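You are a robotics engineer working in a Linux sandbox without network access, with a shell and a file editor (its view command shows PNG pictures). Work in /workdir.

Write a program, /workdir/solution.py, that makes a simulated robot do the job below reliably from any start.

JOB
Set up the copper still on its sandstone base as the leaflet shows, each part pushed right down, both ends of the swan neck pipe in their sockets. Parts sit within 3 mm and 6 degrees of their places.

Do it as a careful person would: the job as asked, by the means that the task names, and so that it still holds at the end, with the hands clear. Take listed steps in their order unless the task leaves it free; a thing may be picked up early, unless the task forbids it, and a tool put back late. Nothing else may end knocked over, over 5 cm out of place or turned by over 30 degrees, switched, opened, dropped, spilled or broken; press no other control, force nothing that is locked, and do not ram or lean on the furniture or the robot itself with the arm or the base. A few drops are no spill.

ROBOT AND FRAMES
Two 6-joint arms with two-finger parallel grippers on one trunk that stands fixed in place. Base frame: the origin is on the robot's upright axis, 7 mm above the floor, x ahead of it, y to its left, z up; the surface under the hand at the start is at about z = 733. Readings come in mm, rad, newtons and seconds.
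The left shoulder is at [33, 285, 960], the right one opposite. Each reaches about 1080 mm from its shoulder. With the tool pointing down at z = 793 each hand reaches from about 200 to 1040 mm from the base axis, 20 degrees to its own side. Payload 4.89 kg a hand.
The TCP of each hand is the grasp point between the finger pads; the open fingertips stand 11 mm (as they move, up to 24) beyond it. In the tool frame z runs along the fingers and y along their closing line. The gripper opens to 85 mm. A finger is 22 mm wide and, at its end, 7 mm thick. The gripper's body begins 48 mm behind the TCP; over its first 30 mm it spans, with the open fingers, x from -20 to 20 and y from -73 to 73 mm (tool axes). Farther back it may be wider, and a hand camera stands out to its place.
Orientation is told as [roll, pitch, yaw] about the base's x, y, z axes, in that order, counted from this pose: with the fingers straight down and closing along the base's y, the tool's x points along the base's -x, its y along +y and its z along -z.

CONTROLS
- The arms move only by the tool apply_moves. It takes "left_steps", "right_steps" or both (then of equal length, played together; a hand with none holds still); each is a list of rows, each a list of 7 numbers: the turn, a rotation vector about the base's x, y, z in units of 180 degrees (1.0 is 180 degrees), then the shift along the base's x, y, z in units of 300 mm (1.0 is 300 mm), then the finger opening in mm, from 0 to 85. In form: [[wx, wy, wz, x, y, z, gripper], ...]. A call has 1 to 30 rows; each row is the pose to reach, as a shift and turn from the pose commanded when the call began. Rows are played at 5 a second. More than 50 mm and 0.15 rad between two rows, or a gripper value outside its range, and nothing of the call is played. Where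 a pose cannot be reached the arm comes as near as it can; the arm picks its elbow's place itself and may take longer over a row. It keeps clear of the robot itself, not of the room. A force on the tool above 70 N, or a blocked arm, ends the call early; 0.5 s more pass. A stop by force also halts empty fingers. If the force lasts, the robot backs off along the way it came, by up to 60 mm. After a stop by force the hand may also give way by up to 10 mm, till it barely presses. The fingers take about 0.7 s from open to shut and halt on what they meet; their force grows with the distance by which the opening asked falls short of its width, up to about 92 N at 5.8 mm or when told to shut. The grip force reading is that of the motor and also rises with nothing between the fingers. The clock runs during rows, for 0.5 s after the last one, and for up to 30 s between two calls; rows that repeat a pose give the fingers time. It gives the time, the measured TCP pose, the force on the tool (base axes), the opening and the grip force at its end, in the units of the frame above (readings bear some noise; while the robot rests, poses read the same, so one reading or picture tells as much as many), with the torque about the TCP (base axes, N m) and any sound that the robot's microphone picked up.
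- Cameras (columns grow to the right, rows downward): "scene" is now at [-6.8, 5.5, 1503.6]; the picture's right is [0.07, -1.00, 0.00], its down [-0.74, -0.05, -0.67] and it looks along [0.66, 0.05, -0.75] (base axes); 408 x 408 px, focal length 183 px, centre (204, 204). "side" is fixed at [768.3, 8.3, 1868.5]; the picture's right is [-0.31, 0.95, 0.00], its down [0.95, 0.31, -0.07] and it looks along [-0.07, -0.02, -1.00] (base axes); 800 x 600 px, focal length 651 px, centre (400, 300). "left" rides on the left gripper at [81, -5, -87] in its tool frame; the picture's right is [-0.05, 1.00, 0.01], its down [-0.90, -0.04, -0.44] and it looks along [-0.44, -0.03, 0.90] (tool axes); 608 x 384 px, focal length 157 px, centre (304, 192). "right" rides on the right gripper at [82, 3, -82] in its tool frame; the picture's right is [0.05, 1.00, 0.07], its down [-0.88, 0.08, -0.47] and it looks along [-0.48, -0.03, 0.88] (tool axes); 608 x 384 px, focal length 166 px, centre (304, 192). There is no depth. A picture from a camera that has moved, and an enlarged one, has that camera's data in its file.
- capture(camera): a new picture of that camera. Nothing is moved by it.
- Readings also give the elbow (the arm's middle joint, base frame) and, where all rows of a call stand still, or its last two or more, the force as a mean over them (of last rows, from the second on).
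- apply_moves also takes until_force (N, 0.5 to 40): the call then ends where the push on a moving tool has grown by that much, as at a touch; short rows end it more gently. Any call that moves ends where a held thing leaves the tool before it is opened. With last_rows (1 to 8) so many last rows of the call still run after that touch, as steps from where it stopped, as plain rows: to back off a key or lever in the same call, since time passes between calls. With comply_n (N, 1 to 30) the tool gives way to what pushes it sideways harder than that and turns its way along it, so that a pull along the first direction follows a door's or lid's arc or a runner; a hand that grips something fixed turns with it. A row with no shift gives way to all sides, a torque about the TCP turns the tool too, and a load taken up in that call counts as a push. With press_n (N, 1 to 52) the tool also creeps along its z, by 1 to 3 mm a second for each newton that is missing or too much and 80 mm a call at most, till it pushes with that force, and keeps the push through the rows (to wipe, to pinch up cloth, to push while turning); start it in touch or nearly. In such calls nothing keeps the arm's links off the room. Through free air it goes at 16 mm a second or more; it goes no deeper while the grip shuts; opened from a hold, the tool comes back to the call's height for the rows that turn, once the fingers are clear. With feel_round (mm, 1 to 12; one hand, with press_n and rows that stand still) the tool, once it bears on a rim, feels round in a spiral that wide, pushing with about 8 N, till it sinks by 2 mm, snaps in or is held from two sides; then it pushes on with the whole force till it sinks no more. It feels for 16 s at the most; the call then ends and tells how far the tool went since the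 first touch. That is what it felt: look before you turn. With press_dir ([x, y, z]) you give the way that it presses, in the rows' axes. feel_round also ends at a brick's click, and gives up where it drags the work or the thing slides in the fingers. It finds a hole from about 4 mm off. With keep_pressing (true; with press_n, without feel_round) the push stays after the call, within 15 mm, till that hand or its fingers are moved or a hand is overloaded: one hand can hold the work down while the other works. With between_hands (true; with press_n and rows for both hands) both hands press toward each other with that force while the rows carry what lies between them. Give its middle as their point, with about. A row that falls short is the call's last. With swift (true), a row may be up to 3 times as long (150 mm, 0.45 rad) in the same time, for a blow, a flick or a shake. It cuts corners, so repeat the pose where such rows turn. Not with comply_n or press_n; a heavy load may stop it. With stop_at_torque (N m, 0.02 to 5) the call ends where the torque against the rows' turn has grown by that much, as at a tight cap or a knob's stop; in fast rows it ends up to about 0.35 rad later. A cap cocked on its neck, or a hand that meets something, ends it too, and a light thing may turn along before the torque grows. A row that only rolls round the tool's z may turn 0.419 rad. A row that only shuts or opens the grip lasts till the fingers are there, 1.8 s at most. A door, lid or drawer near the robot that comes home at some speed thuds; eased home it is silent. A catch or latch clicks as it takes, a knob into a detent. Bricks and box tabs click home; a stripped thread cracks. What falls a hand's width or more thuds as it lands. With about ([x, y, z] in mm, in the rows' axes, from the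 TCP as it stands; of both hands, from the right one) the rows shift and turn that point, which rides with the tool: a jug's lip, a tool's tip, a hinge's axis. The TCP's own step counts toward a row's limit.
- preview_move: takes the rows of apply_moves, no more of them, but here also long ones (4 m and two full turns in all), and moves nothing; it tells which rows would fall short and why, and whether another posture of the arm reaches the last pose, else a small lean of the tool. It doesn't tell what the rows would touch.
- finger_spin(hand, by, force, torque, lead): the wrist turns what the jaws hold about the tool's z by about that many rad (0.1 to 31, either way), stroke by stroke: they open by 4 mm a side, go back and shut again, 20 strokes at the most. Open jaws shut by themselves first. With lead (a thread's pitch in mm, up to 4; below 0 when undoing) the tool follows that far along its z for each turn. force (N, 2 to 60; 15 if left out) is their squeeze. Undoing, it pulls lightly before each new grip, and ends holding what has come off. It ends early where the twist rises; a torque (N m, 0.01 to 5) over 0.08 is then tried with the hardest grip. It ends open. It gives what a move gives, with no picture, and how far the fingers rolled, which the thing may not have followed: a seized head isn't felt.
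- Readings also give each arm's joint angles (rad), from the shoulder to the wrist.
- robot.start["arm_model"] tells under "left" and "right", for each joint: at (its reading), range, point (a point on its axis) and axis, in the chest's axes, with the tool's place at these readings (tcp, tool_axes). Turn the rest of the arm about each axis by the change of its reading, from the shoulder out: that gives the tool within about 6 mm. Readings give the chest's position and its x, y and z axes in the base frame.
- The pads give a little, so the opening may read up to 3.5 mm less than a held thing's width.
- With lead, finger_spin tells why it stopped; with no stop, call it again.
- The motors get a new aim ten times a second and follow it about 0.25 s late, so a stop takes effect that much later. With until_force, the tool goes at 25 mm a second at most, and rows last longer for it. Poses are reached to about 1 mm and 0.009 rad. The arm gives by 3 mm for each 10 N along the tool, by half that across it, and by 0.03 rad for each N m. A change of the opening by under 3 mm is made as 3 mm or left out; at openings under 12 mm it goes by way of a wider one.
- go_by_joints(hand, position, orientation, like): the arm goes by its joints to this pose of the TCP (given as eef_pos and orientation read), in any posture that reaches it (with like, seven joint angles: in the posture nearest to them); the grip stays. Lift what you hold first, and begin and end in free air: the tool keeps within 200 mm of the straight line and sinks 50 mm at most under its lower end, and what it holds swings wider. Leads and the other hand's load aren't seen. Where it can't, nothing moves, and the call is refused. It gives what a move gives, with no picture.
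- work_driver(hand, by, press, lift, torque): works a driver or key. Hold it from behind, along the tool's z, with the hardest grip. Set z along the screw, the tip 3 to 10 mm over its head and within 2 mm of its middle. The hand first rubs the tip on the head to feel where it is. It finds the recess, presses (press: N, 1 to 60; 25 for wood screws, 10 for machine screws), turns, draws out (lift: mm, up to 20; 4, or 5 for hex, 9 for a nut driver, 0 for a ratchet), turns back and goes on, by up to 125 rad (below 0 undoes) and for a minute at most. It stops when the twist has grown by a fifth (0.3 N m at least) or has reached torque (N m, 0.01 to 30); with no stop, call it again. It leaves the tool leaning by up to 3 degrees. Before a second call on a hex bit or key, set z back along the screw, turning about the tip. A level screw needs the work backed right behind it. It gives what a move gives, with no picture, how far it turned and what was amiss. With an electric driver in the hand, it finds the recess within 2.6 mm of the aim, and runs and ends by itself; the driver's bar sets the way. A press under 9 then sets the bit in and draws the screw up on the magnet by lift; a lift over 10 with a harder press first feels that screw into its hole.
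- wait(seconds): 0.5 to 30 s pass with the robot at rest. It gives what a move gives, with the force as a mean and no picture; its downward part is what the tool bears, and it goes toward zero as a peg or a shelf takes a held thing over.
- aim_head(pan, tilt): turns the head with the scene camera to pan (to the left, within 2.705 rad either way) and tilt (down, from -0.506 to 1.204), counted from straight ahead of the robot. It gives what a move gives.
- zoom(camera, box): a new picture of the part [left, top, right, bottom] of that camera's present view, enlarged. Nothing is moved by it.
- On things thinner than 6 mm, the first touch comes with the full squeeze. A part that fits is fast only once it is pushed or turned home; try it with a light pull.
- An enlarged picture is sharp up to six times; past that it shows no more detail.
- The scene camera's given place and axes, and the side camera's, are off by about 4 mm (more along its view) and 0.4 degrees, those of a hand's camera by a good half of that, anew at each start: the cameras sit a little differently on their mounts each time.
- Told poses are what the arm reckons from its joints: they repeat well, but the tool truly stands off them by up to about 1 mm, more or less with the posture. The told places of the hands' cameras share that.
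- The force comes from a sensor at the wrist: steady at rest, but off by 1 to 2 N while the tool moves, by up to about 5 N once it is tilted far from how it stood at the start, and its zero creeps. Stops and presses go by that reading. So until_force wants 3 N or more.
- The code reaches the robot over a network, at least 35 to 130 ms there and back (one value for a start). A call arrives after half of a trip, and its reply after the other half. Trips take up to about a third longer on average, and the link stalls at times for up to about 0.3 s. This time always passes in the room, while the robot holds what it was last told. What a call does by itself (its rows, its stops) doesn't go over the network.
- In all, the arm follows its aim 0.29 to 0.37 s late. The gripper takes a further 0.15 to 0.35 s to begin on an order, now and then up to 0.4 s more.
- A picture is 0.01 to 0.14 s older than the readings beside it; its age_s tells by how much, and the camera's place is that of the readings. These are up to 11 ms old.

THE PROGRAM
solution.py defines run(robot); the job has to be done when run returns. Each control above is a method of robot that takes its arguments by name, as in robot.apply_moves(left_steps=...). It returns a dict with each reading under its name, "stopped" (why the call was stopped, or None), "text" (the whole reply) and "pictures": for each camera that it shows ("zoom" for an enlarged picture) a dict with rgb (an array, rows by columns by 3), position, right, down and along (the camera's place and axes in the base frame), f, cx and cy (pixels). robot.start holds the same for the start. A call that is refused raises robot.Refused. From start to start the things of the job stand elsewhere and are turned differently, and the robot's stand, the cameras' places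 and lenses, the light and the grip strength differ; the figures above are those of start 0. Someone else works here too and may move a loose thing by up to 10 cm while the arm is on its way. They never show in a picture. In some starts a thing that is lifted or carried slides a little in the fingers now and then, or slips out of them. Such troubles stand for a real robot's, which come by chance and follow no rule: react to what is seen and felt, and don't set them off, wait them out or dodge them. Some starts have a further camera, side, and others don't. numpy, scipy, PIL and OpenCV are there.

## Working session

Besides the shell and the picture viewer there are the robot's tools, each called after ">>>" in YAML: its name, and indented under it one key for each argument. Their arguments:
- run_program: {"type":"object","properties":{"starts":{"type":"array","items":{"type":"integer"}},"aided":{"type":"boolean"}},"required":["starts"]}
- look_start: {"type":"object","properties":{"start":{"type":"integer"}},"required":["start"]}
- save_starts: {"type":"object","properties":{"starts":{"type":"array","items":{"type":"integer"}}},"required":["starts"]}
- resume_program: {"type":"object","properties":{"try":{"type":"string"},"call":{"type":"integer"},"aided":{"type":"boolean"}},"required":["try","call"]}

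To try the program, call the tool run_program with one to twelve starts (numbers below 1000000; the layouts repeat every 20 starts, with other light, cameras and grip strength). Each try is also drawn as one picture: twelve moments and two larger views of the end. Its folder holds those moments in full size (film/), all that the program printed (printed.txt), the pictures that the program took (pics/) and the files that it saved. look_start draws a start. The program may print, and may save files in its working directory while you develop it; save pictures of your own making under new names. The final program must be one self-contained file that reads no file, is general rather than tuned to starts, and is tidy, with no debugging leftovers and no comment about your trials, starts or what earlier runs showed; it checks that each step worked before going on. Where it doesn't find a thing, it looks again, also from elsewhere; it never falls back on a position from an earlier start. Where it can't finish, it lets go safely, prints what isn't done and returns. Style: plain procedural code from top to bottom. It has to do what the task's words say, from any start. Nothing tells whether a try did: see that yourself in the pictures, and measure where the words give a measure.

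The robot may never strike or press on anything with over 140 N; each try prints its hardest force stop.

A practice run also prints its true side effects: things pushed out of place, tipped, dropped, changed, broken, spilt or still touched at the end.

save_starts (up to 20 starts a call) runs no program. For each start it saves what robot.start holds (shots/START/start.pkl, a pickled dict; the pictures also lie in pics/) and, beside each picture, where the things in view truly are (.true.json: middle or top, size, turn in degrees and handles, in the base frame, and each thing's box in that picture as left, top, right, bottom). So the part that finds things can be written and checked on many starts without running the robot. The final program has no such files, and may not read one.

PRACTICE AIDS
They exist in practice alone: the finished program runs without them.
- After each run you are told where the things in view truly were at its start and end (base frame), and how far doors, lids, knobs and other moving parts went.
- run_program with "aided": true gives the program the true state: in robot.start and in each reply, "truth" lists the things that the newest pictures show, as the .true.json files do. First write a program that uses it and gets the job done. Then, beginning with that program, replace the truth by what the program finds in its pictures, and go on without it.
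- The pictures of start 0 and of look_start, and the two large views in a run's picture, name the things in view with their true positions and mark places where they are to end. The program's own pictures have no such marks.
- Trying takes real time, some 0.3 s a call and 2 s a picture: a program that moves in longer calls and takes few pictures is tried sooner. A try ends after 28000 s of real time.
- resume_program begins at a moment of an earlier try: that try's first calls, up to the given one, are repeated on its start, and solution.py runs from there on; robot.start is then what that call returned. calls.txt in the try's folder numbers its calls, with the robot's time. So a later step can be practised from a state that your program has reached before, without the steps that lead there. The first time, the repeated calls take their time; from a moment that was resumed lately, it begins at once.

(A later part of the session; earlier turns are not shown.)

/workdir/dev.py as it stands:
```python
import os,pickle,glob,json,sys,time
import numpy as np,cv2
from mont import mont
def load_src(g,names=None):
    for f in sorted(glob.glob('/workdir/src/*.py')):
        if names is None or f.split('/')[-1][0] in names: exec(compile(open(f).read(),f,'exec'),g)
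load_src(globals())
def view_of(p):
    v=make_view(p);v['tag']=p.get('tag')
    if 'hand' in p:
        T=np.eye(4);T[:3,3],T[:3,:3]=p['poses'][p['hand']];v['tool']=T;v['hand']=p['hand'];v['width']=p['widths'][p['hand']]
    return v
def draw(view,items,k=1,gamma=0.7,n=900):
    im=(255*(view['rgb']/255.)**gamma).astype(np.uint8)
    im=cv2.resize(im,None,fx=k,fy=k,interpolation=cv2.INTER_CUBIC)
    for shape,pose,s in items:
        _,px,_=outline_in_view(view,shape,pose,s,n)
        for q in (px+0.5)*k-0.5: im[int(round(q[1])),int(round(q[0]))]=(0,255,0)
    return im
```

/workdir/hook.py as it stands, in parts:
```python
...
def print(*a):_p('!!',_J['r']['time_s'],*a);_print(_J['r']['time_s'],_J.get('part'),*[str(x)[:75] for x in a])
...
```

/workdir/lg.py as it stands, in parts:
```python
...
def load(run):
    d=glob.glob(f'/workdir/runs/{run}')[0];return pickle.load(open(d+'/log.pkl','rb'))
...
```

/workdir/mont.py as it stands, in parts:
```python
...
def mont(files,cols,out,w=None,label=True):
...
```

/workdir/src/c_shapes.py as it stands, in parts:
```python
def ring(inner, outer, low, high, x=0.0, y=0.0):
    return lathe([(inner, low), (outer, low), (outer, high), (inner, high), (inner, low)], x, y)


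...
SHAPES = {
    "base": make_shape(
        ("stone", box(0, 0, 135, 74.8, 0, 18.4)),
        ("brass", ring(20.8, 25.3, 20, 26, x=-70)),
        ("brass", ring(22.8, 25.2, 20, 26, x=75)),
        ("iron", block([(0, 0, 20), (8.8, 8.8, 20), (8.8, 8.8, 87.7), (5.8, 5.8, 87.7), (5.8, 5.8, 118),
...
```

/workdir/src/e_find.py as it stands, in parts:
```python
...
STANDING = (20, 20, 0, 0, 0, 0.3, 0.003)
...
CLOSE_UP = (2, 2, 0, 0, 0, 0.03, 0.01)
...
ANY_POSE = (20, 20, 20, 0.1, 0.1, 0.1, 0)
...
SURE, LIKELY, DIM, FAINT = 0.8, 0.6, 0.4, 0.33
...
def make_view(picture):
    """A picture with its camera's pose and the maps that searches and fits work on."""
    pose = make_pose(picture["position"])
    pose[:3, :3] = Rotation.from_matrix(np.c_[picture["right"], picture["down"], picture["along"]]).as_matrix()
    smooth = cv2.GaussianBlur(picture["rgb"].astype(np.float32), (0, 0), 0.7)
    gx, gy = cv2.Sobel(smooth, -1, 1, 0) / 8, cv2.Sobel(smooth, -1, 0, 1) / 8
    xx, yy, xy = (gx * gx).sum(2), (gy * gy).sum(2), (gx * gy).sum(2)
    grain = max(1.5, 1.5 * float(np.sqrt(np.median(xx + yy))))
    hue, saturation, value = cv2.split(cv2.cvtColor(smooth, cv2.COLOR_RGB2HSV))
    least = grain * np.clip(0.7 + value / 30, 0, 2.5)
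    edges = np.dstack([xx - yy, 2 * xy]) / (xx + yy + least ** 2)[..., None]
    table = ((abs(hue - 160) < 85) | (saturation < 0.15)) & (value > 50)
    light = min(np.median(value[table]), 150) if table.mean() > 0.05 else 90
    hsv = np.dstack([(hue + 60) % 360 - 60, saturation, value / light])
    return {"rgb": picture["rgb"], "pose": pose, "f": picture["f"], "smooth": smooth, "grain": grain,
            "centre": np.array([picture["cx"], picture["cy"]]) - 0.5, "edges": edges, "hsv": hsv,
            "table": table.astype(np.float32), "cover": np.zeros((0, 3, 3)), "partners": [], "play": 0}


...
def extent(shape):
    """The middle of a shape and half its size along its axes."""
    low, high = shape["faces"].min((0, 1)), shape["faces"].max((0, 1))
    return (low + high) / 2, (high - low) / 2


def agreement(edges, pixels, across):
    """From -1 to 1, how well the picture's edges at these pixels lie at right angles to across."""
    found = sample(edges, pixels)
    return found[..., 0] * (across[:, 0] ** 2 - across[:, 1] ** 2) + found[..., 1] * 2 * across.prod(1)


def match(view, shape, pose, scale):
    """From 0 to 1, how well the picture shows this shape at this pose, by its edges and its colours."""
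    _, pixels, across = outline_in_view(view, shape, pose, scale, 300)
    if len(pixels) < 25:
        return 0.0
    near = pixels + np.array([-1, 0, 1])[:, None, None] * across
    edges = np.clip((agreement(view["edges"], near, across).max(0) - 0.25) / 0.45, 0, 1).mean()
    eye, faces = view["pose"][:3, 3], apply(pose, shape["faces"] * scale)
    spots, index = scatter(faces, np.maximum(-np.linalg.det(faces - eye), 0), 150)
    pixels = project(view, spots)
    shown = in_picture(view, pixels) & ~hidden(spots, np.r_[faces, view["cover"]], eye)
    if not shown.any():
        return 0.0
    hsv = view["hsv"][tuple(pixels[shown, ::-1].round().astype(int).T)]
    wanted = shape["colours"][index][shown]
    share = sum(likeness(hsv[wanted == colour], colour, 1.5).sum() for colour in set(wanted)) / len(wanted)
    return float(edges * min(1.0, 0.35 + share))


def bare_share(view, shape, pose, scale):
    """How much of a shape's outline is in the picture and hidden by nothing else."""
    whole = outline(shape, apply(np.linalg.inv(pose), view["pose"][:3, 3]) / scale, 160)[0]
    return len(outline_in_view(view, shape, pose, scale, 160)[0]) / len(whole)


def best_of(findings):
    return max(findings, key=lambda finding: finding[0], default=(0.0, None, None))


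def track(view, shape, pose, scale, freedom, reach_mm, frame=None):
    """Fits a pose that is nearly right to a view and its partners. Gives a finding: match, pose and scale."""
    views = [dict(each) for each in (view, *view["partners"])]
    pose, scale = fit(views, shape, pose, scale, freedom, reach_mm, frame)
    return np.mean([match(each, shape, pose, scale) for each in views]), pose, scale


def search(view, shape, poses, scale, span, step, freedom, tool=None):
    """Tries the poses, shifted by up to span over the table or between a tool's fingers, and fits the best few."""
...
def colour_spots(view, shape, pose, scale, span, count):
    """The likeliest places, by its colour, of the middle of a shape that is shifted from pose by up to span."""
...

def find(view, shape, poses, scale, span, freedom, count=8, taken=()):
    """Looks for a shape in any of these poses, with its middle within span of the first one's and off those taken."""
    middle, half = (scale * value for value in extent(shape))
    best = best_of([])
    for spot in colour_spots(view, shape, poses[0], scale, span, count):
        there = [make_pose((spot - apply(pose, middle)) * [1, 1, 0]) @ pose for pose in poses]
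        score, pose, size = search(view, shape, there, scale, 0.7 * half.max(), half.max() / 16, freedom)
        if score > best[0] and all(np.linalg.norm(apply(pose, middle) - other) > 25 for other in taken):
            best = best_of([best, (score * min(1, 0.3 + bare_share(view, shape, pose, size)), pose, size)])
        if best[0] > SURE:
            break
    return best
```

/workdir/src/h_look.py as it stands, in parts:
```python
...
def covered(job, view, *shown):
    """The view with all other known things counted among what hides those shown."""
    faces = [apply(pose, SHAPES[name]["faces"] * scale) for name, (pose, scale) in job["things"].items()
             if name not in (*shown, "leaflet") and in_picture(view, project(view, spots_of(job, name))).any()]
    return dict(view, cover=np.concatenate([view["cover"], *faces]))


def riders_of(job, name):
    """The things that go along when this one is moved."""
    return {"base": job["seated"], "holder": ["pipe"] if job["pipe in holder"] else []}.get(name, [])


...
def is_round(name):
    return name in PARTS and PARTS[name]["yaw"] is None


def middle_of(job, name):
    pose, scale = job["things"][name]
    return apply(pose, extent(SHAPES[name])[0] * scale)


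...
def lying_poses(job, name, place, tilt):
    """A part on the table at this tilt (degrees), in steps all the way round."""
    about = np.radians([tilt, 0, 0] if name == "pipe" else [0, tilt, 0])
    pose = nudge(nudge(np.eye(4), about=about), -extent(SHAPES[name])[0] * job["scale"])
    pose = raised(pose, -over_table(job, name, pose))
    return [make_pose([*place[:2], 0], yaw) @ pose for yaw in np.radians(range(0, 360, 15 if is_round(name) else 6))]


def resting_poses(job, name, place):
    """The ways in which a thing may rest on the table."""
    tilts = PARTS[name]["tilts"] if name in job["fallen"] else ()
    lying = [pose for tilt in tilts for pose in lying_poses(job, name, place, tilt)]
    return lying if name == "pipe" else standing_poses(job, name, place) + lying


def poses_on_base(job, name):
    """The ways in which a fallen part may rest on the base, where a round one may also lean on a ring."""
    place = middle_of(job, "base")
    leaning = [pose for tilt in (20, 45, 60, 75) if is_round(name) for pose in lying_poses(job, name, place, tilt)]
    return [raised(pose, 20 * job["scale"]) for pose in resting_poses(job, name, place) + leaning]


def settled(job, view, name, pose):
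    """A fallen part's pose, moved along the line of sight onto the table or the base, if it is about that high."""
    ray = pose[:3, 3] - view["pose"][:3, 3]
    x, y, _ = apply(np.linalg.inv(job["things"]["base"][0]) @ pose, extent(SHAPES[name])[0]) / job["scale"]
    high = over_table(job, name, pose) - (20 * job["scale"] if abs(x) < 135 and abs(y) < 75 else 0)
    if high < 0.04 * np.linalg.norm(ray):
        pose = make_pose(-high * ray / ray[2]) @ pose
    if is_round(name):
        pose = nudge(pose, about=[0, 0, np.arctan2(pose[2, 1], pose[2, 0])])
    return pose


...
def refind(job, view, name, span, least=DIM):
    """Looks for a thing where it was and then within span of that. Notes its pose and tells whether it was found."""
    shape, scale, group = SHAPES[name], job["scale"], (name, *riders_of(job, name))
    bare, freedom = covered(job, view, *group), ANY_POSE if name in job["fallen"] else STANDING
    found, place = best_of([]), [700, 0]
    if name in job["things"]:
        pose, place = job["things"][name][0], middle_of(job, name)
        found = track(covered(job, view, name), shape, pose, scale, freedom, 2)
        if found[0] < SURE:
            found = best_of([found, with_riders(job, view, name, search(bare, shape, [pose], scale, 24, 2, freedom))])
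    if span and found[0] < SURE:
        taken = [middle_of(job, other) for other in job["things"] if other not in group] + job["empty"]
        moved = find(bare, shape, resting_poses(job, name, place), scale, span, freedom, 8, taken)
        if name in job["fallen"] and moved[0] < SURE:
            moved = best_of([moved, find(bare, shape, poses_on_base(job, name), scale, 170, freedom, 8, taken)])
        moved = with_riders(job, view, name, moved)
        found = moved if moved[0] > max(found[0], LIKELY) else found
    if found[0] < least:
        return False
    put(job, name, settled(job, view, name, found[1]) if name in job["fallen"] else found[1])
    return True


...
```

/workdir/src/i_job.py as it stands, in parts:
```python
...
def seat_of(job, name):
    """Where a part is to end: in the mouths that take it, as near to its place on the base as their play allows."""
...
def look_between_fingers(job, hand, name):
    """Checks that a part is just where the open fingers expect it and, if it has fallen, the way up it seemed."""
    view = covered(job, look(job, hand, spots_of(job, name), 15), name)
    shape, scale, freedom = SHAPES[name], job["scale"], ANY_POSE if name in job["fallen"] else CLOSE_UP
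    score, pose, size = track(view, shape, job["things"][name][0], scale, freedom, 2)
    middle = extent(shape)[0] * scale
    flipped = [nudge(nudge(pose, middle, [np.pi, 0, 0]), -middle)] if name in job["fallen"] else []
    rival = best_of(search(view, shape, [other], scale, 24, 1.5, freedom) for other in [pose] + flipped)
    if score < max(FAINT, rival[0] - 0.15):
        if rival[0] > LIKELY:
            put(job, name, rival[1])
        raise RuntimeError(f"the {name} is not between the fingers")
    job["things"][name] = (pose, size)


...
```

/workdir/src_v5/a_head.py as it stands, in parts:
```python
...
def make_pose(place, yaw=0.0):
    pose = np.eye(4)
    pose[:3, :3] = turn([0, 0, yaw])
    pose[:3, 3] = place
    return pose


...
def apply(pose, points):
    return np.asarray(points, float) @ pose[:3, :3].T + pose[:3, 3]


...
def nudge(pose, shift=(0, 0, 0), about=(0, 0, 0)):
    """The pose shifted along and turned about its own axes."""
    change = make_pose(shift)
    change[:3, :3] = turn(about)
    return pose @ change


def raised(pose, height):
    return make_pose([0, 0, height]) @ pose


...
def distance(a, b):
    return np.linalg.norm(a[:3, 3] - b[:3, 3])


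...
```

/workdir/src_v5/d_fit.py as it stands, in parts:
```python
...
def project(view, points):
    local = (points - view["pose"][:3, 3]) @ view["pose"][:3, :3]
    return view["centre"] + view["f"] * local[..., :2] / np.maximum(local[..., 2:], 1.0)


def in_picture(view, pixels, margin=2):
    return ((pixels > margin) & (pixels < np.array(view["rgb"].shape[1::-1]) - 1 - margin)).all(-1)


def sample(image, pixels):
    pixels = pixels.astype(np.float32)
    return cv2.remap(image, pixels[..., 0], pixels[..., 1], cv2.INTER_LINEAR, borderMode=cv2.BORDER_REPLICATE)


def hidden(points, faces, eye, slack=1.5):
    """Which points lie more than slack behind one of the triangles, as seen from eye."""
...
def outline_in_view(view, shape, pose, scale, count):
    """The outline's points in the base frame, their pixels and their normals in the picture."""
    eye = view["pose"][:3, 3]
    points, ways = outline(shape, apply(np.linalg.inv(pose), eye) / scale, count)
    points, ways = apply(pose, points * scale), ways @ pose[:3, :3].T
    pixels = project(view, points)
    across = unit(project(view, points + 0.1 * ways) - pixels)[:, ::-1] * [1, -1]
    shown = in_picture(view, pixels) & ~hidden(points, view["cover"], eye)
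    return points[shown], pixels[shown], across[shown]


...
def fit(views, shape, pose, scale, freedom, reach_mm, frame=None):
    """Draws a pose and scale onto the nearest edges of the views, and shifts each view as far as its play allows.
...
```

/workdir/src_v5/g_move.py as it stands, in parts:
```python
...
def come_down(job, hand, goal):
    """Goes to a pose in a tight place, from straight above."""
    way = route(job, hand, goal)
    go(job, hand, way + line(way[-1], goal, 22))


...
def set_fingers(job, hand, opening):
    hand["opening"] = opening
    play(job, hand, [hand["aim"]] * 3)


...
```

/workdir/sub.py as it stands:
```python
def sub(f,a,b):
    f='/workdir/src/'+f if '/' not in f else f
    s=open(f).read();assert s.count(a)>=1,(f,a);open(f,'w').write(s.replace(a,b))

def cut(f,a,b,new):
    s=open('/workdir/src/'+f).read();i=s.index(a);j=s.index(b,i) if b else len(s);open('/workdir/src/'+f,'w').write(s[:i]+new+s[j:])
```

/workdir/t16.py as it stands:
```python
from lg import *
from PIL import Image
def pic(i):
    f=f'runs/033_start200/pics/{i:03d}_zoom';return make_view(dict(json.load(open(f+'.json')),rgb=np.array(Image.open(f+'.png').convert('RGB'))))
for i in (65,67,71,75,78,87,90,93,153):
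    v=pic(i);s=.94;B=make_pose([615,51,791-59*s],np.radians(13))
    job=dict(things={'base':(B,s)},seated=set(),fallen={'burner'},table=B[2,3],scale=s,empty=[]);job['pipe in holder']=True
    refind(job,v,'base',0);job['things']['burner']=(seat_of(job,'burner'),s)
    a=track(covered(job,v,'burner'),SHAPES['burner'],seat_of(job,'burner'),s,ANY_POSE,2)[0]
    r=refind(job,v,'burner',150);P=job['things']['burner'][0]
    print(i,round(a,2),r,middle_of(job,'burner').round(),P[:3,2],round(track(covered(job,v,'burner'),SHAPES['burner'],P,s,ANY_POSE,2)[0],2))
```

View /tmp/a.png

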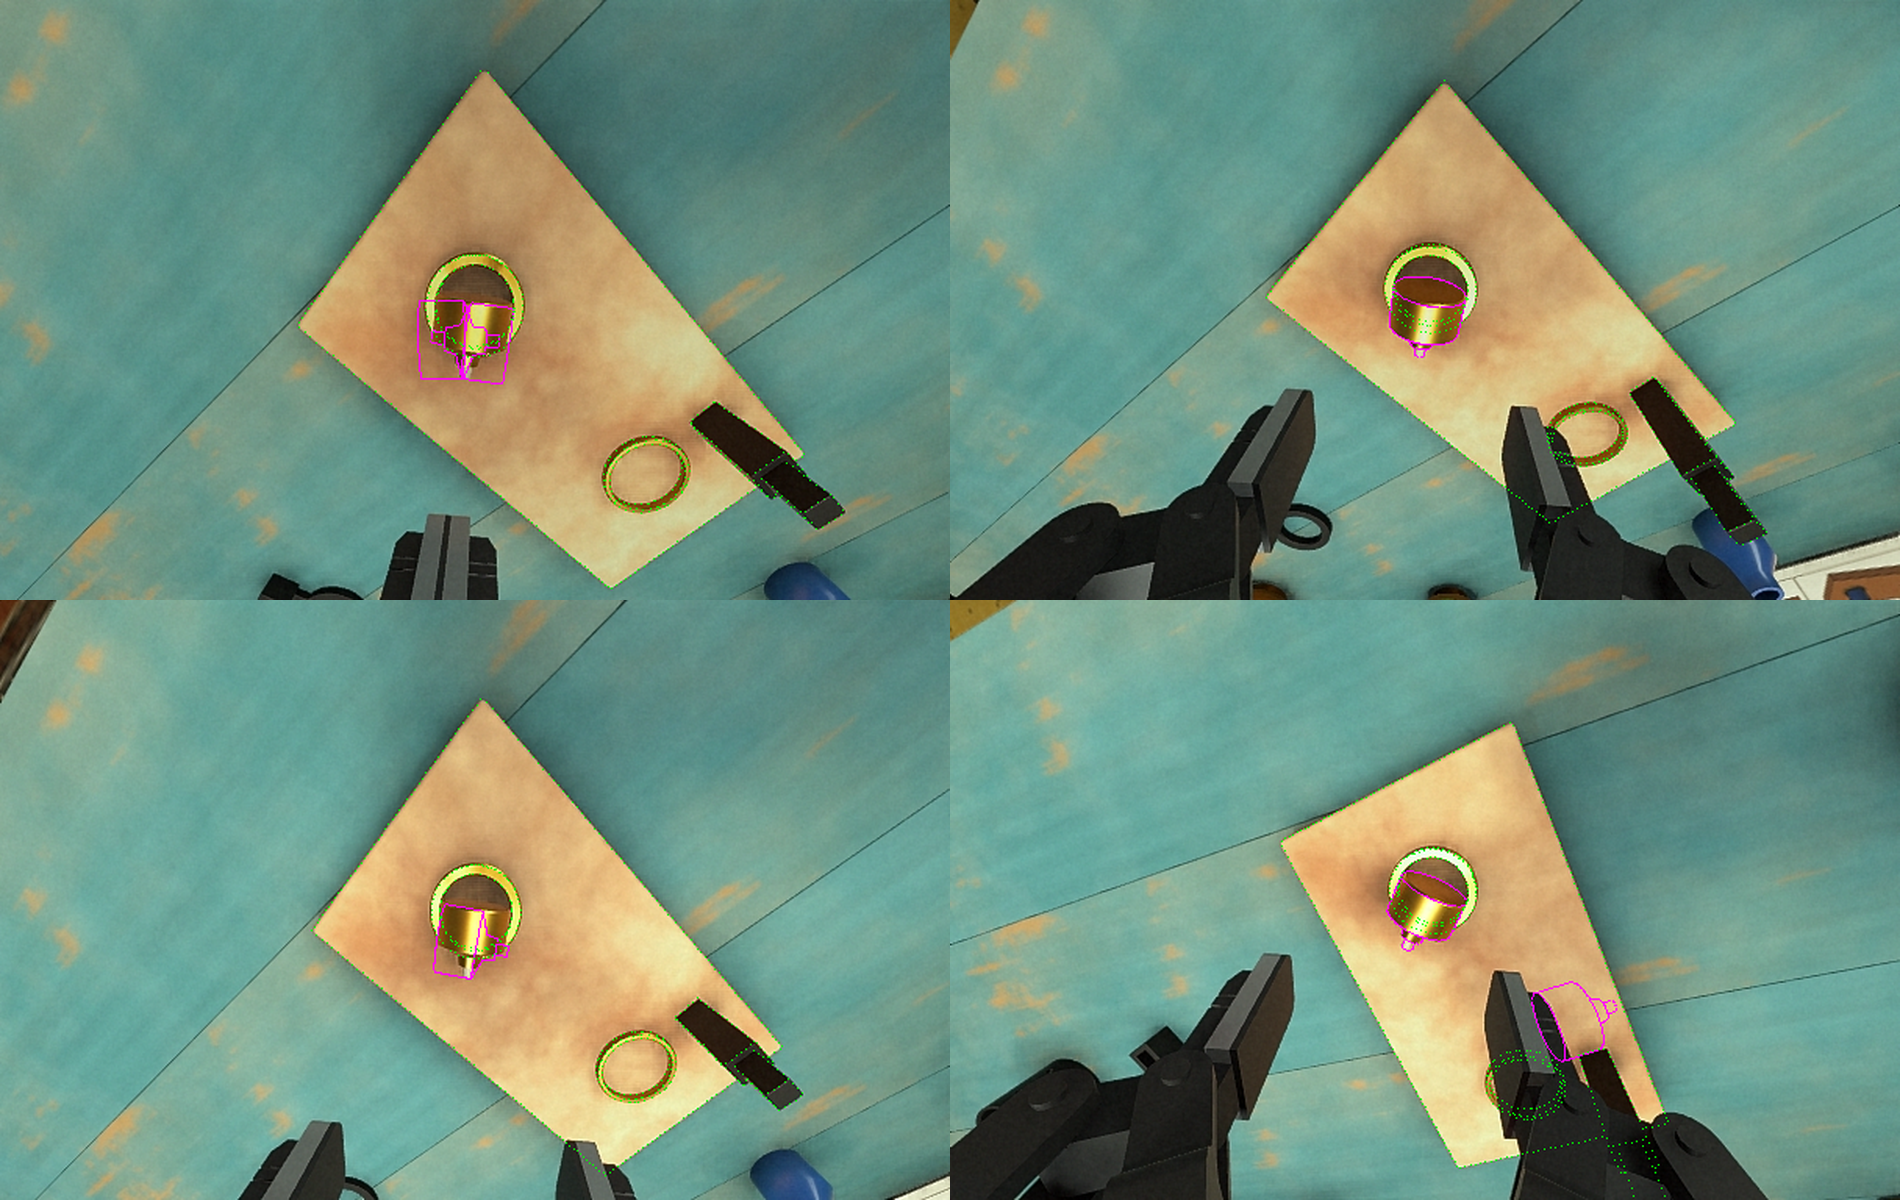

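```bash
cd /workdir && python3 - <<'E'
from sub import *
cut('h_look.py','def poses_on_base','def settled','''def find_on_base(job, view, name, taken):
    """Looks for a fallen part on the base, where it may also lean on a ring, by the edges that aren't the still's."""
    place, scale, free = middle_of(job, "base"), job["scale"], np.ones(view["rgb"].shape[:2], np.uint8)
    for other in ("base", *job["seated"]):
        pixels = outline_in_view(view, SHAPES[other], *job["things"][other], 2000)[1]
        free[tuple(pixels[:, ::-1].round().astype(int).T)] = 0
    strange = dict(view, edges=view["edges"] * cv2.erode(free, np.ones((5, 5)))[..., None])
    leaning = [pose for tilt in (20, 45, 60, 75) if is_round(name) for pose in lying_poses(job, name, place, tilt)]
    poses = [raised(pose, 20 * scale) for pose in resting_poses(job, name, place) + leaning]
    found = find(strange, SHAPES[name], poses, scale, 170, ANY_POSE, 8, taken)
    return track(view, SHAPES[name], found[1], scale, ANY_POSE, 1) if found[0] > DIM else found


''')
sub('h_look.py','''best_of([moved, find(bare, shape, poses_on_base(job, name), scale, 170, freedom, 8, taken)])''','''best_of([moved, find_on_base(job, bare, name, taken)])''')
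E
sed -i "s/s=.94;B=make_pose(\[615,51,791-59\*s\]/s=.985;B=make_pose([616.4,50.2,737.3]/" t16.py; time python3 t16.py; cat sub.py; cat ex9.py exb.sh
```

```text
65 0.71 True [547.  36. 791.] [-0.01  0.04  1.  ] 0.69
67 0.56 True [559.  25. 776.] [ 0.75 -0.66 -0.02] 0.77
71 0.47 True [546.  37. 776.] [-0.76  0.66  0.01] 0.66
75 0.69 True [546.  36. 793.] [-0.03  0.05  1.  ] 0.71
78 0.55 True [559.  25. 776.] [ 0.75 -0.66 -0.02] 0.79
87 0.7 True [546.  36. 791.] [-0.03  0.07  1.  ] 0.68
90 0.6 True [560.  27. 776.] [ 0.82 -0.57 -0.01] 0.79
93 0.51 True [544.  38. 783.] [ 0.03 -0.05  1.  ] 0.51
153 0.12 False [549.  33. 777.] [0. 0. 1.] 0.12
def sub(f,a,b):
    f='/workdir/src/'+f if '/' not in f else f
    s=open(f).read();assert s.count(a)>=1,(f,a);open(f,'w').write(s.replace(a,b))

def cut(f,a,b,new):
    s=open('/workdir/src/'+f).read();i=s.index(a);j=s.index(b,i) if b else len(s);open('/workdir/src/'+f,'w').write(s[:i]+new+s[j:])

_travel=travel;_rng=None;_dropped=set()
def travel(job,hand,goal):
    global _rng
    name=hand['holds']
    if name and _sys._getframe(1).f_code.co_name=='insert' and name not in _dropped:
        _dropped.add(name)
        if _rng is None:_rng=np.random.default_rng(int(job["things"]["base"][0][0,3]*1000)+SEED)
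        if _rng.random()<PROB and name in WHICH:
            way=route(job,hand,goal);n=len(way)
            far=[i for i,p in enumerate(way) if np.linalg.norm((p-job['things']['base'][0])[:2,3])>NEAR]
            k=max(int(_rng.integers(1,max(len(far),2)))-2,0);k=min(k,24);start=hand['aim'];way=way[:k+4]
            rows=[[*turn_between(start,p)/np.pi,*(p-start)[:3,3]/300,0 if i<k else min(hand['held_width']+25,85)] for i,p in enumerate(way)]
            note(job,job['robot'].apply_moves(**{hand['name']+'_steps':np.array(rows).tolist()}));hand['aim']=way[-1]
            job['robot'].wait(seconds=1)
            T=[(t['centre'],t['tilt']) for t in job['robot'].capture(camera='scene')['truth'] if name in t['name'] and 'holder' not in t['name']]
            raise RuntimeError(f'DROP {T}')
    _travel(job,hand,goal)
def _resumed(robot):
    job=_restore(robot,RUN,NAME,K);n=0
    while NAME not in job['seated'] and n<8:
        n+=1;job['attempts'][NAME]=n
        try:install(job,next(p for p in PARTS if p not in job['seated']))
        except RuntimeError as e:print('Trouble',e)
    clear_hands(job);print(len(job['seated']),NAME in job['seated'])
#!/bin/bash
# exb.sh exN.py "python tail"
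cd /workdir; ./build.sh; cat $1 >> solution.py; echo "$2" >> solution.py
real	0m34.823s
user	0m36.117s
sys	0m0.100s
```

```bash
cd /workdir && python3 - <<'E'
from sub import *
cut('h_look.py','def find_on_base','def settled','''def poses_on_base(job, name):
    """The ways in which a fallen part may rest on the base, where a round one may also lean on a ring."""
    place = middle_of(job, "base")
    leaning = [pose for tilt in (20, 45, 60, 75) if is_round(name) for pose in lying_poses(job, name, place, tilt)]
    return [raised(pose, 20 * job["scale"]) for pose in resting_poses(job, name, place) + leaning]


''')
sub('h_look.py','''best_of([moved, find_on_base(job, bare, name, taken)])''','''best_of([moved, find(bare, shape, poses_on_base(job, name), scale, 170, freedom, 8, taken)])''')
sub('h_look.py','''def riders_of(job, name):''','''def without_base(job, view):
    """The view with the base's edges left out, as a fallen part could be taken for one of its rings."""
    pose, scale = job["things"]["base"]
    pixels = outline_in_view(covered(job, view, "base", *job["fallen"] - job["seated"]), SHAPES["base"], pose, scale,
                             2000)[1]
    radius, counts = max(2, int(view["f"] / distance(view["pose"], pose))), view["counts"].copy()
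    for pixel in pixels.round().astype(int).tolist():
        cv2.circle(counts, pixel, radius, 0, -1)
    return dict(view, counts=counts, edges=view["edges"] * counts[..., None])


def riders_of(job, name):''')
sub('h_look.py','''    bare, freedom = covered(job, view, *group), ANY_POSE if name in job["fallen"] else STANDING
    found, place = best_of([]), [700, 0]
''','''    view, freedom = (without_base(job, view), ANY_POSE) if name in job["fallen"] else (view, STANDING)
    bare, found, place = covered(job, view, *group), best_of([]), [700, 0]
''')
sub('d_fit.py','''    shown = in_picture(view, pixels) & ~hidden(points, view["cover"], eye)
''','''    shown = in_picture(view, pixels) & ~hidden(points, view["cover"], eye)
    shown[shown] = view["counts"][tuple(pixels[shown, ::-1].round().astype(int).T)]
''')
sub('e_find.py','''"table": table.astype(np.float32), "cover": np.zeros((0, 3, 3)), "partners": [], "play": 0}''','''"table": table.astype(np.float32), "counts": np.ones(table.shape, np.uint8),
            "cover": np.zeros((0, 3, 3)), "partners": [], "play": 0}''')
sub('i_job.py','''    shape, scale, freedom = SHAPES[name], job["scale"], ANY_POSE if name in job["fallen"] else CLOSE_UP
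''','''    view, freedom = (without_base(job, view), ANY_POSE) if name in job["fallen"] else (view, CLOSE_UP)
    shape, scale = SHAPES[name], job["scale"]
''')
E
sed -i "s/covered(job,v,'burner')/without_base(job,covered(job,v,'burner'))/g" t16.py; time python3 t16.py
```

```text
65 0.34 False [549.  34. 777.] [0. 0. 1.] 0.34
67 0.3 True [559.  25. 776.] [ 0.75 -0.66 -0.01] 0.75
71 0.4 True [546.  37. 776.] [-0.75  0.66  0.01] 0.63
75 0.4 True [548.  36. 791.] [ 0.02 -0.02  1.  ] 0.44
78 0.29 True [559.  25. 776.] [ 0.75 -0.66 -0.01] 0.8
87 0.4 False [549.  34. 777.] [0. 0. 1.] 0.4
90 0.46 True [547.  36. 789.] [ 0.03 -0.    1.  ] 0.47
93 0.4 False [549.  35. 777.] [0. 0. 1.] 0.4
153 0.06 False [549.  33. 777.] [0. 0. 1.] 0.06
real	0m38.119s
user	0m39.944s
sys	0m0.060s
```

```bash
cd /workdir && cat > t18.py <<'E'
from lg import *
from PIL import Image
def pic(i):
    f=f'runs/033_start200/pics/{i:03d}_zoom';return make_view(dict(json.load(open(f+'.json')),rgb=np.array(Image.open(f+'.png').convert('RGB'))))
s=.985;B=make_pose([616.4,50.2,737.3],np.radians(13));sh=SHAPES['burner'];middle, half = (s * value for value in extent(sh))
T=nudge(nudge(make_pose([559,25,776],np.arctan2(-.66,.75)),about=[0,np.pi/2,0]),-middle)
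vs=[dict(pic(i),play=.5) for i in (65,67,71,90,93)]
T,_=fit(vs,sh,T,s,ANY_POSE,3);print(apply(T,middle),T[:3,2])
ims=[]
for i in (65,67,71,75,90,93):
    v=pic(i)
    job=dict(things={'base':(B,s)},seated=set(),fallen={'burner'},table=B[2,3],scale=s,empty=[]);job['pipe in holder']=True
    refind(job,v,'base',0);job['things']['burner']=(seat_of(job,'burner'),s)
    bare=without_base(job,covered(job,v,'burner'));poses=poses_on_base(job,'burner')
    im=v['rgb'].copy();im[bare['counts']==0]//=2
    sc,P,_=track(bare,sh,T,s,ANY_POSE,1);print(i,'TRUE',round(sc,2),round(bare_share(bare,sh,P,s),2))
    _,px,_=outline_in_view(bare,sh,P,s,300)
    for q in px: im[int(round(q[1])),int(round(q[0]))]=(0,255,0)
    for spot in colour_spots(bare,sh,poses[0],s,170,8):
        there = [make_pose((spot - apply(pose, middle)) * [1, 1, 0]) @ pose for pose in poses]
        sc,P,_=search(bare,sh,there,s,0.7*half.max(),half.max()/16,ANY_POSE)
        if P is None or np.linalg.norm(spot-T[:3,3])>40 and sc<.4: continue
        print('  ',spot.round(),round(sc,2),apply(P,middle).round(),P[:3,2],round(bare_share(bare,sh,P,s),2))
    c=project(v,T[:3,3]).astype(int);r=int(v['f']/distance(v['pose'],T)*45);ims.append(cv2.resize(im[max(c[1]-r,0):c[1]+r,c[0]-r:c[0]+r],(500,500),interpolation=0))
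mont(ims,3,'/tmp/a.png',500)
E
python3 t18.py
```

```text
[559.51  25.76 775.49] [ 0.77 -0.64 -0.01]
65 TRUE 0.63 0.51
   [548.  35. 777.] 0.49 [563.  25. 770.] [-0.51 -0.86 -0.03] 0.72
67 TRUE 0.75 0.75
   [544.  39. 777.] 0.76 [559.  25. 775.] [ 0.75 -0.66 -0.01] 0.75
71 TRUE 0.92 0.79
   [564.   7. 777.] 0.49 [556.  24. 771.] [ 0.42 -0.55 -0.72] 0.93
   [538.  42. 777.] 0.63 [546.  36. 775.] [-0.75  0.66  0.01] 0.83
75 TRUE 0.7 0.48
   [547.  35. 777.] 0.45 [545.  39. 787.] [ 0.22 -0.25  0.94] 0.55
90 TRUE 0.75 0.75
   [545.  36. 777.] 0.61 [551.  35. 756.] [ 0.84 -0.52  0.16] 0.46
93 TRUE 0.89 0.74
   [526.  33. 777.] 0.37 [538.  45. 777.] [-0.37  0.11  0.92] 0.71
```

View /tmp/a.png

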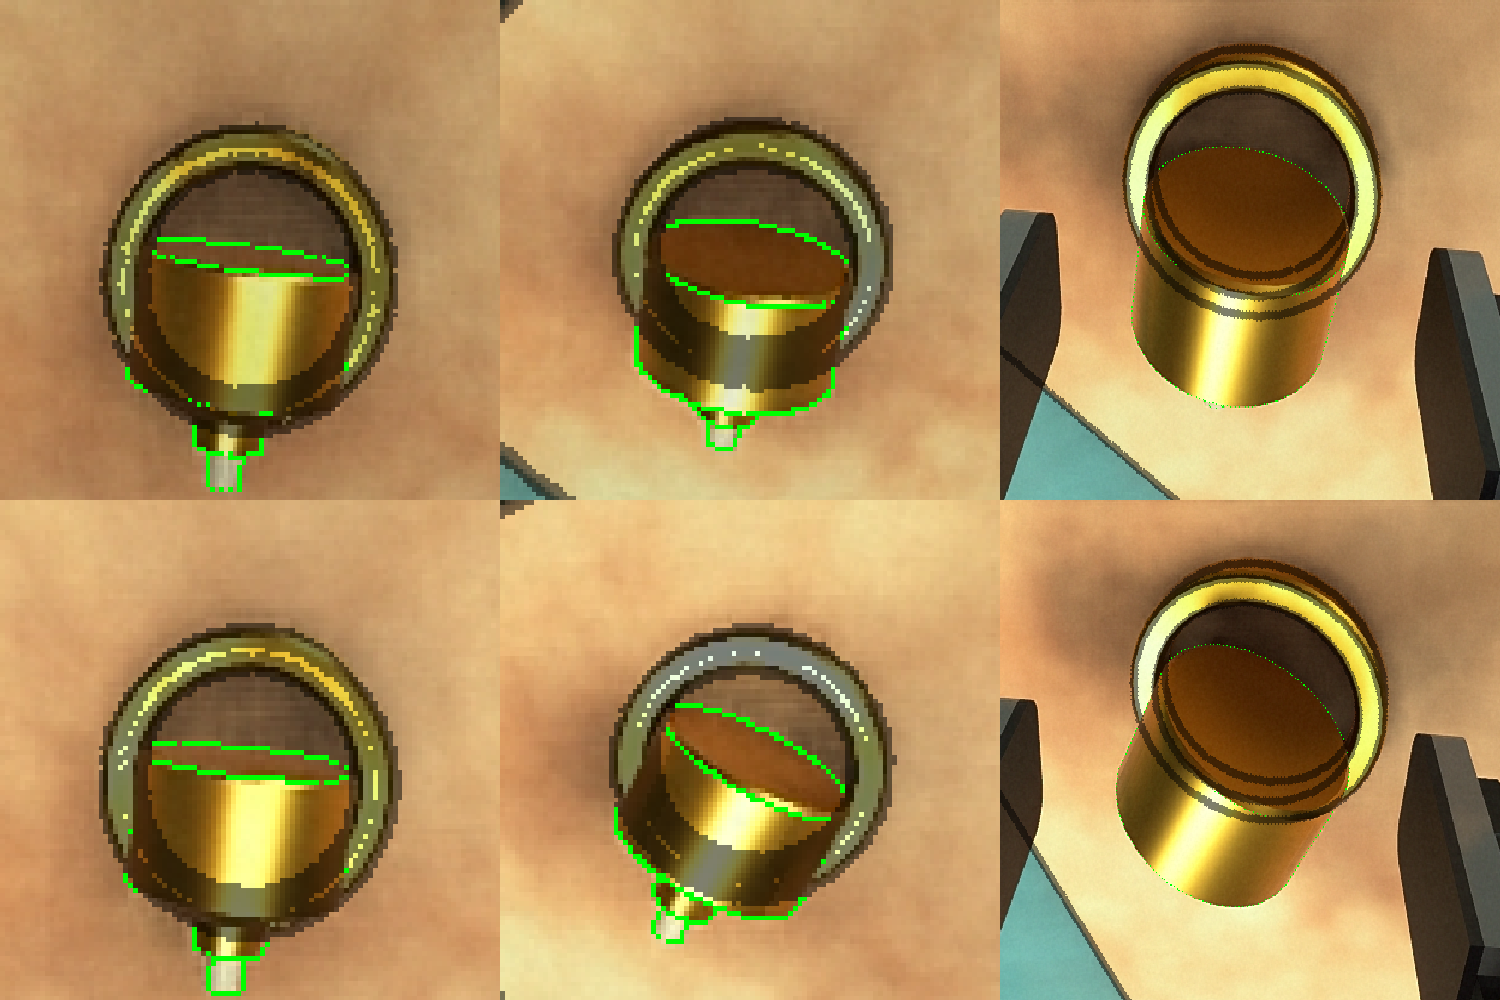

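```bash
cd /workdir && python3 - <<'E'
from sub import *
sub('e_find.py','count=8, taken=()):','count=8, taken=(), stray=0.7):')
sub('e_find.py','0.7 * half.max(), half.max() / 16','stray * half.max(), half.max() / 16')
sub('h_look.py','170, freedom, 8, taken)])','170, freedom, 6, taken, 1.3)])')
E
time python3 t16.py; ls runs/033_start200/pics | tail -40 | tr '\n' ' '
```

```text
65 0.34 False [549.  34. 777.] [0. 0. 1.] 0.34
67 0.3 True [559.  25. 776.] [ 0.75 -0.66 -0.01] 0.75
71 0.4 True [559.  25. 776.] [ 0.75 -0.66 -0.01] 0.92
75 0.4 True [548.  36. 791.] [ 0.02 -0.02  1.  ] 0.44
78 0.29 True [557.  23. 776.] [ 0.71 -0.7   0.01] 0.8
87 0.4 False [549.  34. 777.] [0. 0. 1.] 0.4
90 0.46 True [547.  36. 789.] [ 0.03 -0.    1.  ] 0.47
93 0.4 False [549.  35. 777.] [0. 0. 1.] 0.4
153 0.06 False [549.  33. 777.] [0. 0. 1.] 0.06
098_zoom.json 098_zoom.png 102_zoom.json 102_zoom.png 104_zoom.json 104_zoom.png 107_zoom.json 107_zoom.png 110_zoom.json 110_zoom.png 114_zoom.json 114_zoom.png 116_zoom.json 116_zoom.png 120_zoom.json 120_zoom.png 122_zoom.json 122_zoom.png 125_zoom.json 125_zoom.png 128_zoom.json 128_zoom.png 130_zoom.json 130_zoom.png 133_zoom.json 133_zoom.png 136_zoom.json 136_zoom.png 138_zoom.json 138_zoom.png 141_zoom.json 141_zoom.png 144_zoom.json 144_zoom.png 148_zoom.json 148_zoom.png 150_zoom.json 150_zoom.png 153_zoom.json 153_zoom.png 
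real	1m22.041s
user	1m22.821s
sys	0m4.852s
```

```bash
cd /workdir && cat > t19.py <<'E'
from lg import *
from PIL import Image
def pic(i):
    f=f'runs/033_start200/pics/{i:03d}_zoom';return make_view(dict(json.load(open(f+'.json')),rgb=np.array(Image.open(f+'.png').convert('RGB'))))
s=.985;B=make_pose([616.4,50.2,737.3],np.radians(13));sh=SHAPES['burner'];middle, half = (s * value for value in extent(sh))
def coarse(view, shape, poses, scale, span, step, full):
    marks = np.arange(-np.ceil(span / step), np.ceil(span / step) + 1) * step
    shifts = np.stack(np.meshgrid(marks, marks), -1).reshape(-1, 2) @ np.eye(3)[:2]
    depth = max(apply(np.linalg.inv(view["pose"]) @ poses[0], extent(shape)[0] * scale)[2], 50)
    edges = cv2.GaussianBlur(view["edges"], (0, 0), max(0.6 * step * view["f"] / depth, 0.5))
    tried = []
    w=dict(view,counts=view['counts']*0+1) if full else view
    for pose in poses:
        points, _, across = outline_in_view(w, shape, pose, scale, 160)
        if len(points) >= 15:
            pixels = project(view, points + shifts[:, None])
            scores = (agreement(edges, pixels, across) * in_picture(view, pixels)).sum(1) / (len(points) + 20)
            tried.append((-scores.max(), len(tried), make_pose(shifts[scores.argmax()]) @ pose))
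    return sorted(tried)
for i in (65,67,71,75,78,87,90,93):
    v=pic(i)
    job=dict(things={'base':(B,s)},seated=set(),fallen={'burner'},table=B[2,3],scale=s,empty=[]);job['pipe in holder']=True
    refind(job,v,'base',0);job['things']['burner']=(seat_of(job,'burner'),s)
    bare=without_base(job,covered(job,v,'burner'));poses=poses_on_base(job,'burner')
    for k,spot in enumerate(colour_spots(bare,sh,poses[0],s,170,8)):
        if np.linalg.norm(spot-[559,25,776])>40:continue
        there = [make_pose((spot - apply(pose, middle)) * [1, 1, 0]) @ pose for pose in poses]
        out=[]
        for full,div in ((0,16),(1,16),(1,10),(1,7)):
            t=time.time();L=coarse(bare,sh,there,s,1.3*half.max(),half.max()/div,full)
            r=[j for j,(_,_,P) in enumerate(L) if np.linalg.norm(apply(P,middle)-[559,25,776])<6 and P[:3,2]@[.77,-.64,0]>.95]
            out.append((r[:2],round(time.time()-t,1)))
        print(i,k,spot.round(),out)
E
python3 t19.py
```

```text
65 1 [548.  35. 777.] [([], 1.7), ([], 3.2), ([], 1.3), ([], 0.7)]
67 3 [544.  39. 777.] [([1, 6], 1.5), ([0, 4], 2.9), ([4, 7], 1.4), ([6, 10], 0.8)]
71 0 [564.   7. 777.] [([0, 11], 2.7), ([0, 7], 3.0), ([0, 17], 1.4), ([0, 19], 0.8)]
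71 2 [592.  36. 777.] [([], 2.6), ([], 2.8), ([], 1.5), ([], 0.8)]
71 4 [538.  42. 777.] [([11, 30], 2.6), ([1, 21], 3.4), ([7, 45], 1.6), ([49, 79], 0.9)]
75 2 [547.  35. 777.] [([], 1.9), ([], 3.3), ([], 1.5), ([], 0.8)]
78 2 [548.  38. 777.] [([1, 2], 1.6), ([2, 7], 3.2), ([4, 11], 1.5), ([8, 25], 0.8)]
87 7 [547.  35. 777.] [([], 1.8), ([], 3.2), ([], 1.5), ([], 0.8)]
90 2 [545.  36. 777.] [([7], 1.6), ([0, 2], 3.1), ([1, 6], 1.4), ([2], 0.8)]
93 1 [589.  21. 777.] [([], 2.2), ([], 2.3), ([94], 1.1), ([77], 0.6)]
93 2 [526.  33. 777.] [([], 2.3), ([], 2.7), ([], 1.4), ([], 0.8)]
```

```bash
cd /workdir && python3 - <<'E'
from sub import *
sub('d_fit.py','''    shown[shown] = view["counts"][tuple(pixels[shown, ::-1].round().astype(int).T)]
''','')
sub('e_find.py','''    edges = np.clip((agreement(view["edges"], near, across).max(0) - 0.25) / 0.45, 0, 1).mean()
''','''    counts = sample(view["counts"], near)[1]
    edges = np.clip((agreement(view["edges"], near, across).max(0) - 0.25) / 0.45, 0, 1) @ counts
    edges /= (0.25 + 0.75 * counts).sum()
''')
E
for w in 0 0.4 0.7; do echo W $w; sed -e "s/bare=without_base(job,covered(job,v,'burner'));/bare=without_base(job,covered(job,v,'burner'));bare['edges']=(1-$w)*bare['edges']+$w*v['edges'];/" -e 's/((0,16),(1,16),(1,10),(1,7))/((1,16),(1,12))/' t19.py > /tmp/t19_$w.py; PYTHONPATH=. python3 /tmp/t19_$w.py > /tmp/o$w.txt & done; wait; tail -n 20 /tmp/o0.txt /tmp/o0.4.txt /tmp/o0.7.txt
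```

```text
W 0
W 0.4
W 0.7
==> /tmp/o0.txt <==

==> /tmp/o0.4.txt <==

==> /tmp/o0.7.txt <==Traceback (most recent call last):
  File "/tmp/t19_0.py", line 1, in <module>
    from lg import *
  File "/workdir/lg.py", line 1, in <module>
    from dev import *
  File "/workdir/dev.py", line 2, in <module>
    import numpy as np,cv2
ModuleNotFoundError: No module named 'cv2'
Traceback (most recent call last):
  File "/tmp/t19_0.7.py", line 1, in <module>
    from lg import *
  File "/workdir/lg.py", line 1, in <module>
    from dev import *
  File "/workdir/dev.py", line 2, in <module>
    import numpy as np,cv2
ModuleNotFoundError: No module named 'cv2'
Traceback (most recent call last):
  File "/tmp/t19_0.4.py", line 1, in <module>
    from lg import *
  File "/workdir/lg.py", line 1, in <module>
    from dev import *
  File "/workdir/dev.py", line 2, in <module>
    import numpy as np,cv2
ModuleNotFoundError: No module named 'cv2'
```

```bash
cd /workdir && for w in 0 0.4 0.7; do PYTHONPATH=.:$PYTHONPATH python3 /tmp/t19_$w.py > /tmp/o$w.txt ; done; paste /tmp/o0.txt <(cut -d']' -f2- /tmp/o0.4.txt) <(cut -d']' -f2- /tmp/o0.7.txt)
```

```text
65 1 [548.  35. 777.] [([], 3.2), ([], 1.7)]	 [([20], 2.9), ([35], 1.5)]	 [([20, 104], 3.3), ([28, 110], 1.8)]
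67 3 [544.  39. 777.] [([0, 4], 2.8), ([2, 7], 1.7)]	 [([0, 5], 2.6), ([0, 9], 1.5)]	 [([0, 8], 3.0), ([0, 12], 1.8)]
71 0 [564.   7. 777.] [([0, 7], 2.9), ([0, 8], 1.8)]	 [([0, 6], 2.7), ([0, 4], 1.5)]	 [([0, 5], 3.1), ([0, 5], 1.8)]
71 2 [592.  36. 777.] [([], 2.5), ([], 1.5)]	 [([], 2.3), ([], 1.3)]	 [([], 2.6), ([], 1.7)]
71 4 [538.  42. 777.] [([1, 21], 3.0), ([2, 31], 1.8)]	 [([1, 20], 2.6), ([2, 39], 1.6)]	 [([0, 32], 3.1), ([0, 54], 1.9)]
75 2 [547.  35. 777.] [([], 3.2), ([], 1.7)]	 [([39, 71], 2.7), ([57], 1.6)]	 [([29, 78], 3.2), ([40, 81], 1.7)]
78 2 [548.  38. 777.] [([2, 7], 2.9), ([4, 7], 1.7)]	 [([0, 9], 2.7), ([3, 10], 1.6)]	 [([0, 11], 2.9), ([0, 16], 1.6)]
87 7 [547.  35. 777.] [([], 3.2), ([], 1.7)]	 [([], 2.9), ([], 1.5)]	 [([55, 83], 3.1), ([87], 1.8)]
90 2 [545.  36. 777.] [([0, 2], 3.0), ([1], 1.7)]	 [([0, 4], 3.1), ([0, 2], 1.8)]	 [([0, 8], 2.8), ([8, 17], 1.7)]
93 1 [589.  21. 777.] [([], 2.4), ([110], 1.4)]	 [([], 2.3), ([75], 1.4)]	 [([], 1.9), ([64], 1.1)]
93 2 [526.  33. 777.] [([], 2.7), ([], 1.5)]	 [([], 2.8), ([], 1.7)]	 [([], 2.4), ([], 1.4)]
```

```bash
cd /workdir && python3 - <<'E'
from sub import *
cut('h_look.py','def without_base','def riders_of','''def without_base(job, view):
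    """The view with the base's edges played down, as a fallen part could be mistaken for one of its rings."""
    pose, scale = job["things"]["base"]
    pixels = outline_in_view(covered(job, view, *set(job["things"]) - job["seated"]), SHAPES["base"], pose, scale, 2000)[1]
    radius, counts = max(2, int(view["f"] / distance(view["pose"], pose))), view["counts"].copy()
    for pixel in pixels.round().astype(int).tolist():
        cv2.circle(counts, pixel, radius, 0, -1)
    return dict(view, counts=counts, edges=view["edges"] * (0.4 + 0.6 * counts[..., None]))


''')
sub('h_look.py','''    pose, scale = job["things"]["base"]
    pixels = outline_in_view(covered(job, view, *set(job["things"]) - job["seated"]), SHAPES["base"], pose, scale, 2000)[1]
''','''    (pose, scale), loose = job["things"]["base"], set(job["things"]) - job["seated"]
    pixels = outline_in_view(covered(job, view, *loose), SHAPES["base"], pose, scale, 2000)[1]
''')
sub('e_find.py','np.ones(table.shape, np.uint8)','np.ones(table.shape, np.float32)')
E
time python3 t16.py
cat > ex10.py <<'E'

_descend=descend;_rng=None;_dropped=set()
def descend(job,hand,goal,height):
    global _rng
    name=hand['holds']
    if name in WHICH and name not in _dropped:
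        _dropped.add(name)
        if _rng is None:_rng=np.random.default_rng(int(job["things"]["base"][0][0,3]*1000)+SEED)
        a=_rng.random()*6.3;r=_rng.uniform(3,14)
        come_down(job,hand,make_pose([r*np.cos(a),r*np.sin(a),height+_rng.uniform(0,30)])@goal)
        set_fingers(job,hand,min(hand['held_width']+20,85));job['robot'].wait(seconds=1)
        T=[(t['centre'],t['tilt']) for t in job['robot'].capture(camera='scene')['truth'] if name in t['name'] and 'holder' not in t['name']]
        raise RuntimeError(f'DROP {T}')
    _descend(job,hand,goal,height)
_inst2=install
def install(job,name):
    if name==STOP:raise job['robot'].Refused('enough')
    _inst2(job,name)
E
./exb.sh ex10.py "SEED,WHICH,STOP=1,['burner','stove'],'pot'"
```

```text
65 0.28 False [549.  34. 777.] [0. 0. 1.] 0.28
67 0.21 True [559.  25. 776.] [ 0.78 -0.62  0.  ] 0.72
71 0.33 True [559.  25. 776.] [ 0.76 -0.66 -0.01] 0.86
75 0.28 False [549.  34. 777.] [0. 0. 1.] 0.28
78 0.24 True [559.  25. 776.] [ 0.75 -0.66 -0.02] 0.71
87 0.27 False [549.  34. 777.] [0. 0. 1.] 0.27
90 0.32 False [550.  35. 777.] [0. 0. 1.] 0.32
93 0.34 False [549.  35. 777.] [0. 0. 1.] 0.34
153 0.04 False [549.  33. 777.] [0. 0. 1.] 0.04
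real	1m57.709s
user	1m52.506s
sys	0m10.836s
```

>>> run_program:
  starts: [200]
  aided: true

```text
start 200: the program ran to its end; ended at 253 s after 134 calls; force stops 0; side effects: none; picture: runs/034_start200/film.png
truly, at the start (base frame, mm): sandstone still base middle [615.0, 51.0, 791.0], turned 13.0 degrees; brass spirit burner middle [683.0, 312.0, 753.0], turned -31.0 degrees; iron stove drum middle [677.0, -326.0, 761.0], turned 131.0 degrees; copper still pot middle [496.0, 308.0, 769.0], turned -66.0 degrees; brass herb column middle [837.0, 294.0, 753.0], turned 11.0 degrees; copper onion dome middle [752.0, -299.0, 762.0], turned -13.0 degrees; blue scent flask middle [845.0, 122.0, 763.0], turned 152.0 degrees; iron ring bracket middle [670.0, -196.0, 745.0], turned 115.0 degrees; copper cooler drum middle [841.0, -130.0, 776.0], turned -4.0 degrees; copper swan neck pipe middle [851.0, -318.0, 794.0], turned -82.0 degrees; pipe holder middle [851.0, -318.0, 771.0], turned -82.0 degrees; leaflet middle [1012.0, 261.0, 864.0], turned -86.0 degrees
truly, at the end (base frame, mm): sandstone still base middle [617.0, 55.0, 791.0], turned 11.0 degrees; brass spirit burner middle [550.0, 43.0, 772.0], turned -76.0 degrees; iron stove drum middle [551.0, 42.0, 780.0], turned 173.0 degrees; copper still pot middle [496.0, 308.0, 769.0], turned -66.0 degrees; brass herb column middle [837.0, 294.0, 753.0], turned 11.0 degrees; copper onion dome middle [752.0, -299.0, 762.0], turned -13.0 degrees; blue scent flask middle [845.0, 122.0, 763.0], turned 152.0 degrees; iron ring bracket middle [670.0, -196.0, 745.0], turned 115.0 degrees; copper cooler drum middle [841.0, -130.0, 776.0], turned -4.0 degrees; copper swan neck pipe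 middle [851.0, -318.0, 794.0], turned -82.0 degrees
73.8 burner Trouble: DROP [([538.0, 19.0, 778.0], 0)].
127.3 burner Trouble: the burner sits 2.5 mm off its place.
165.9 burner Trouble: stopped in row 3 (left hand): the held thing left the tool; the co
213.5 stove Trouble: DROP [([551.0, 42.0, 780.0], 0)].
248.4 stove Stopped: enough.
252.5 stove Not done: pot, column, dome, flask, bracket, cooler, pipe
ENDS burn 1.0/0 stov 1.4/0 pot 279.7/0 colu 404.2/0 dome 428.6/0 flas 165.1/0 brac 294.2/0 cool 263.6/0 pipe 462.3/0
cpu 55
```

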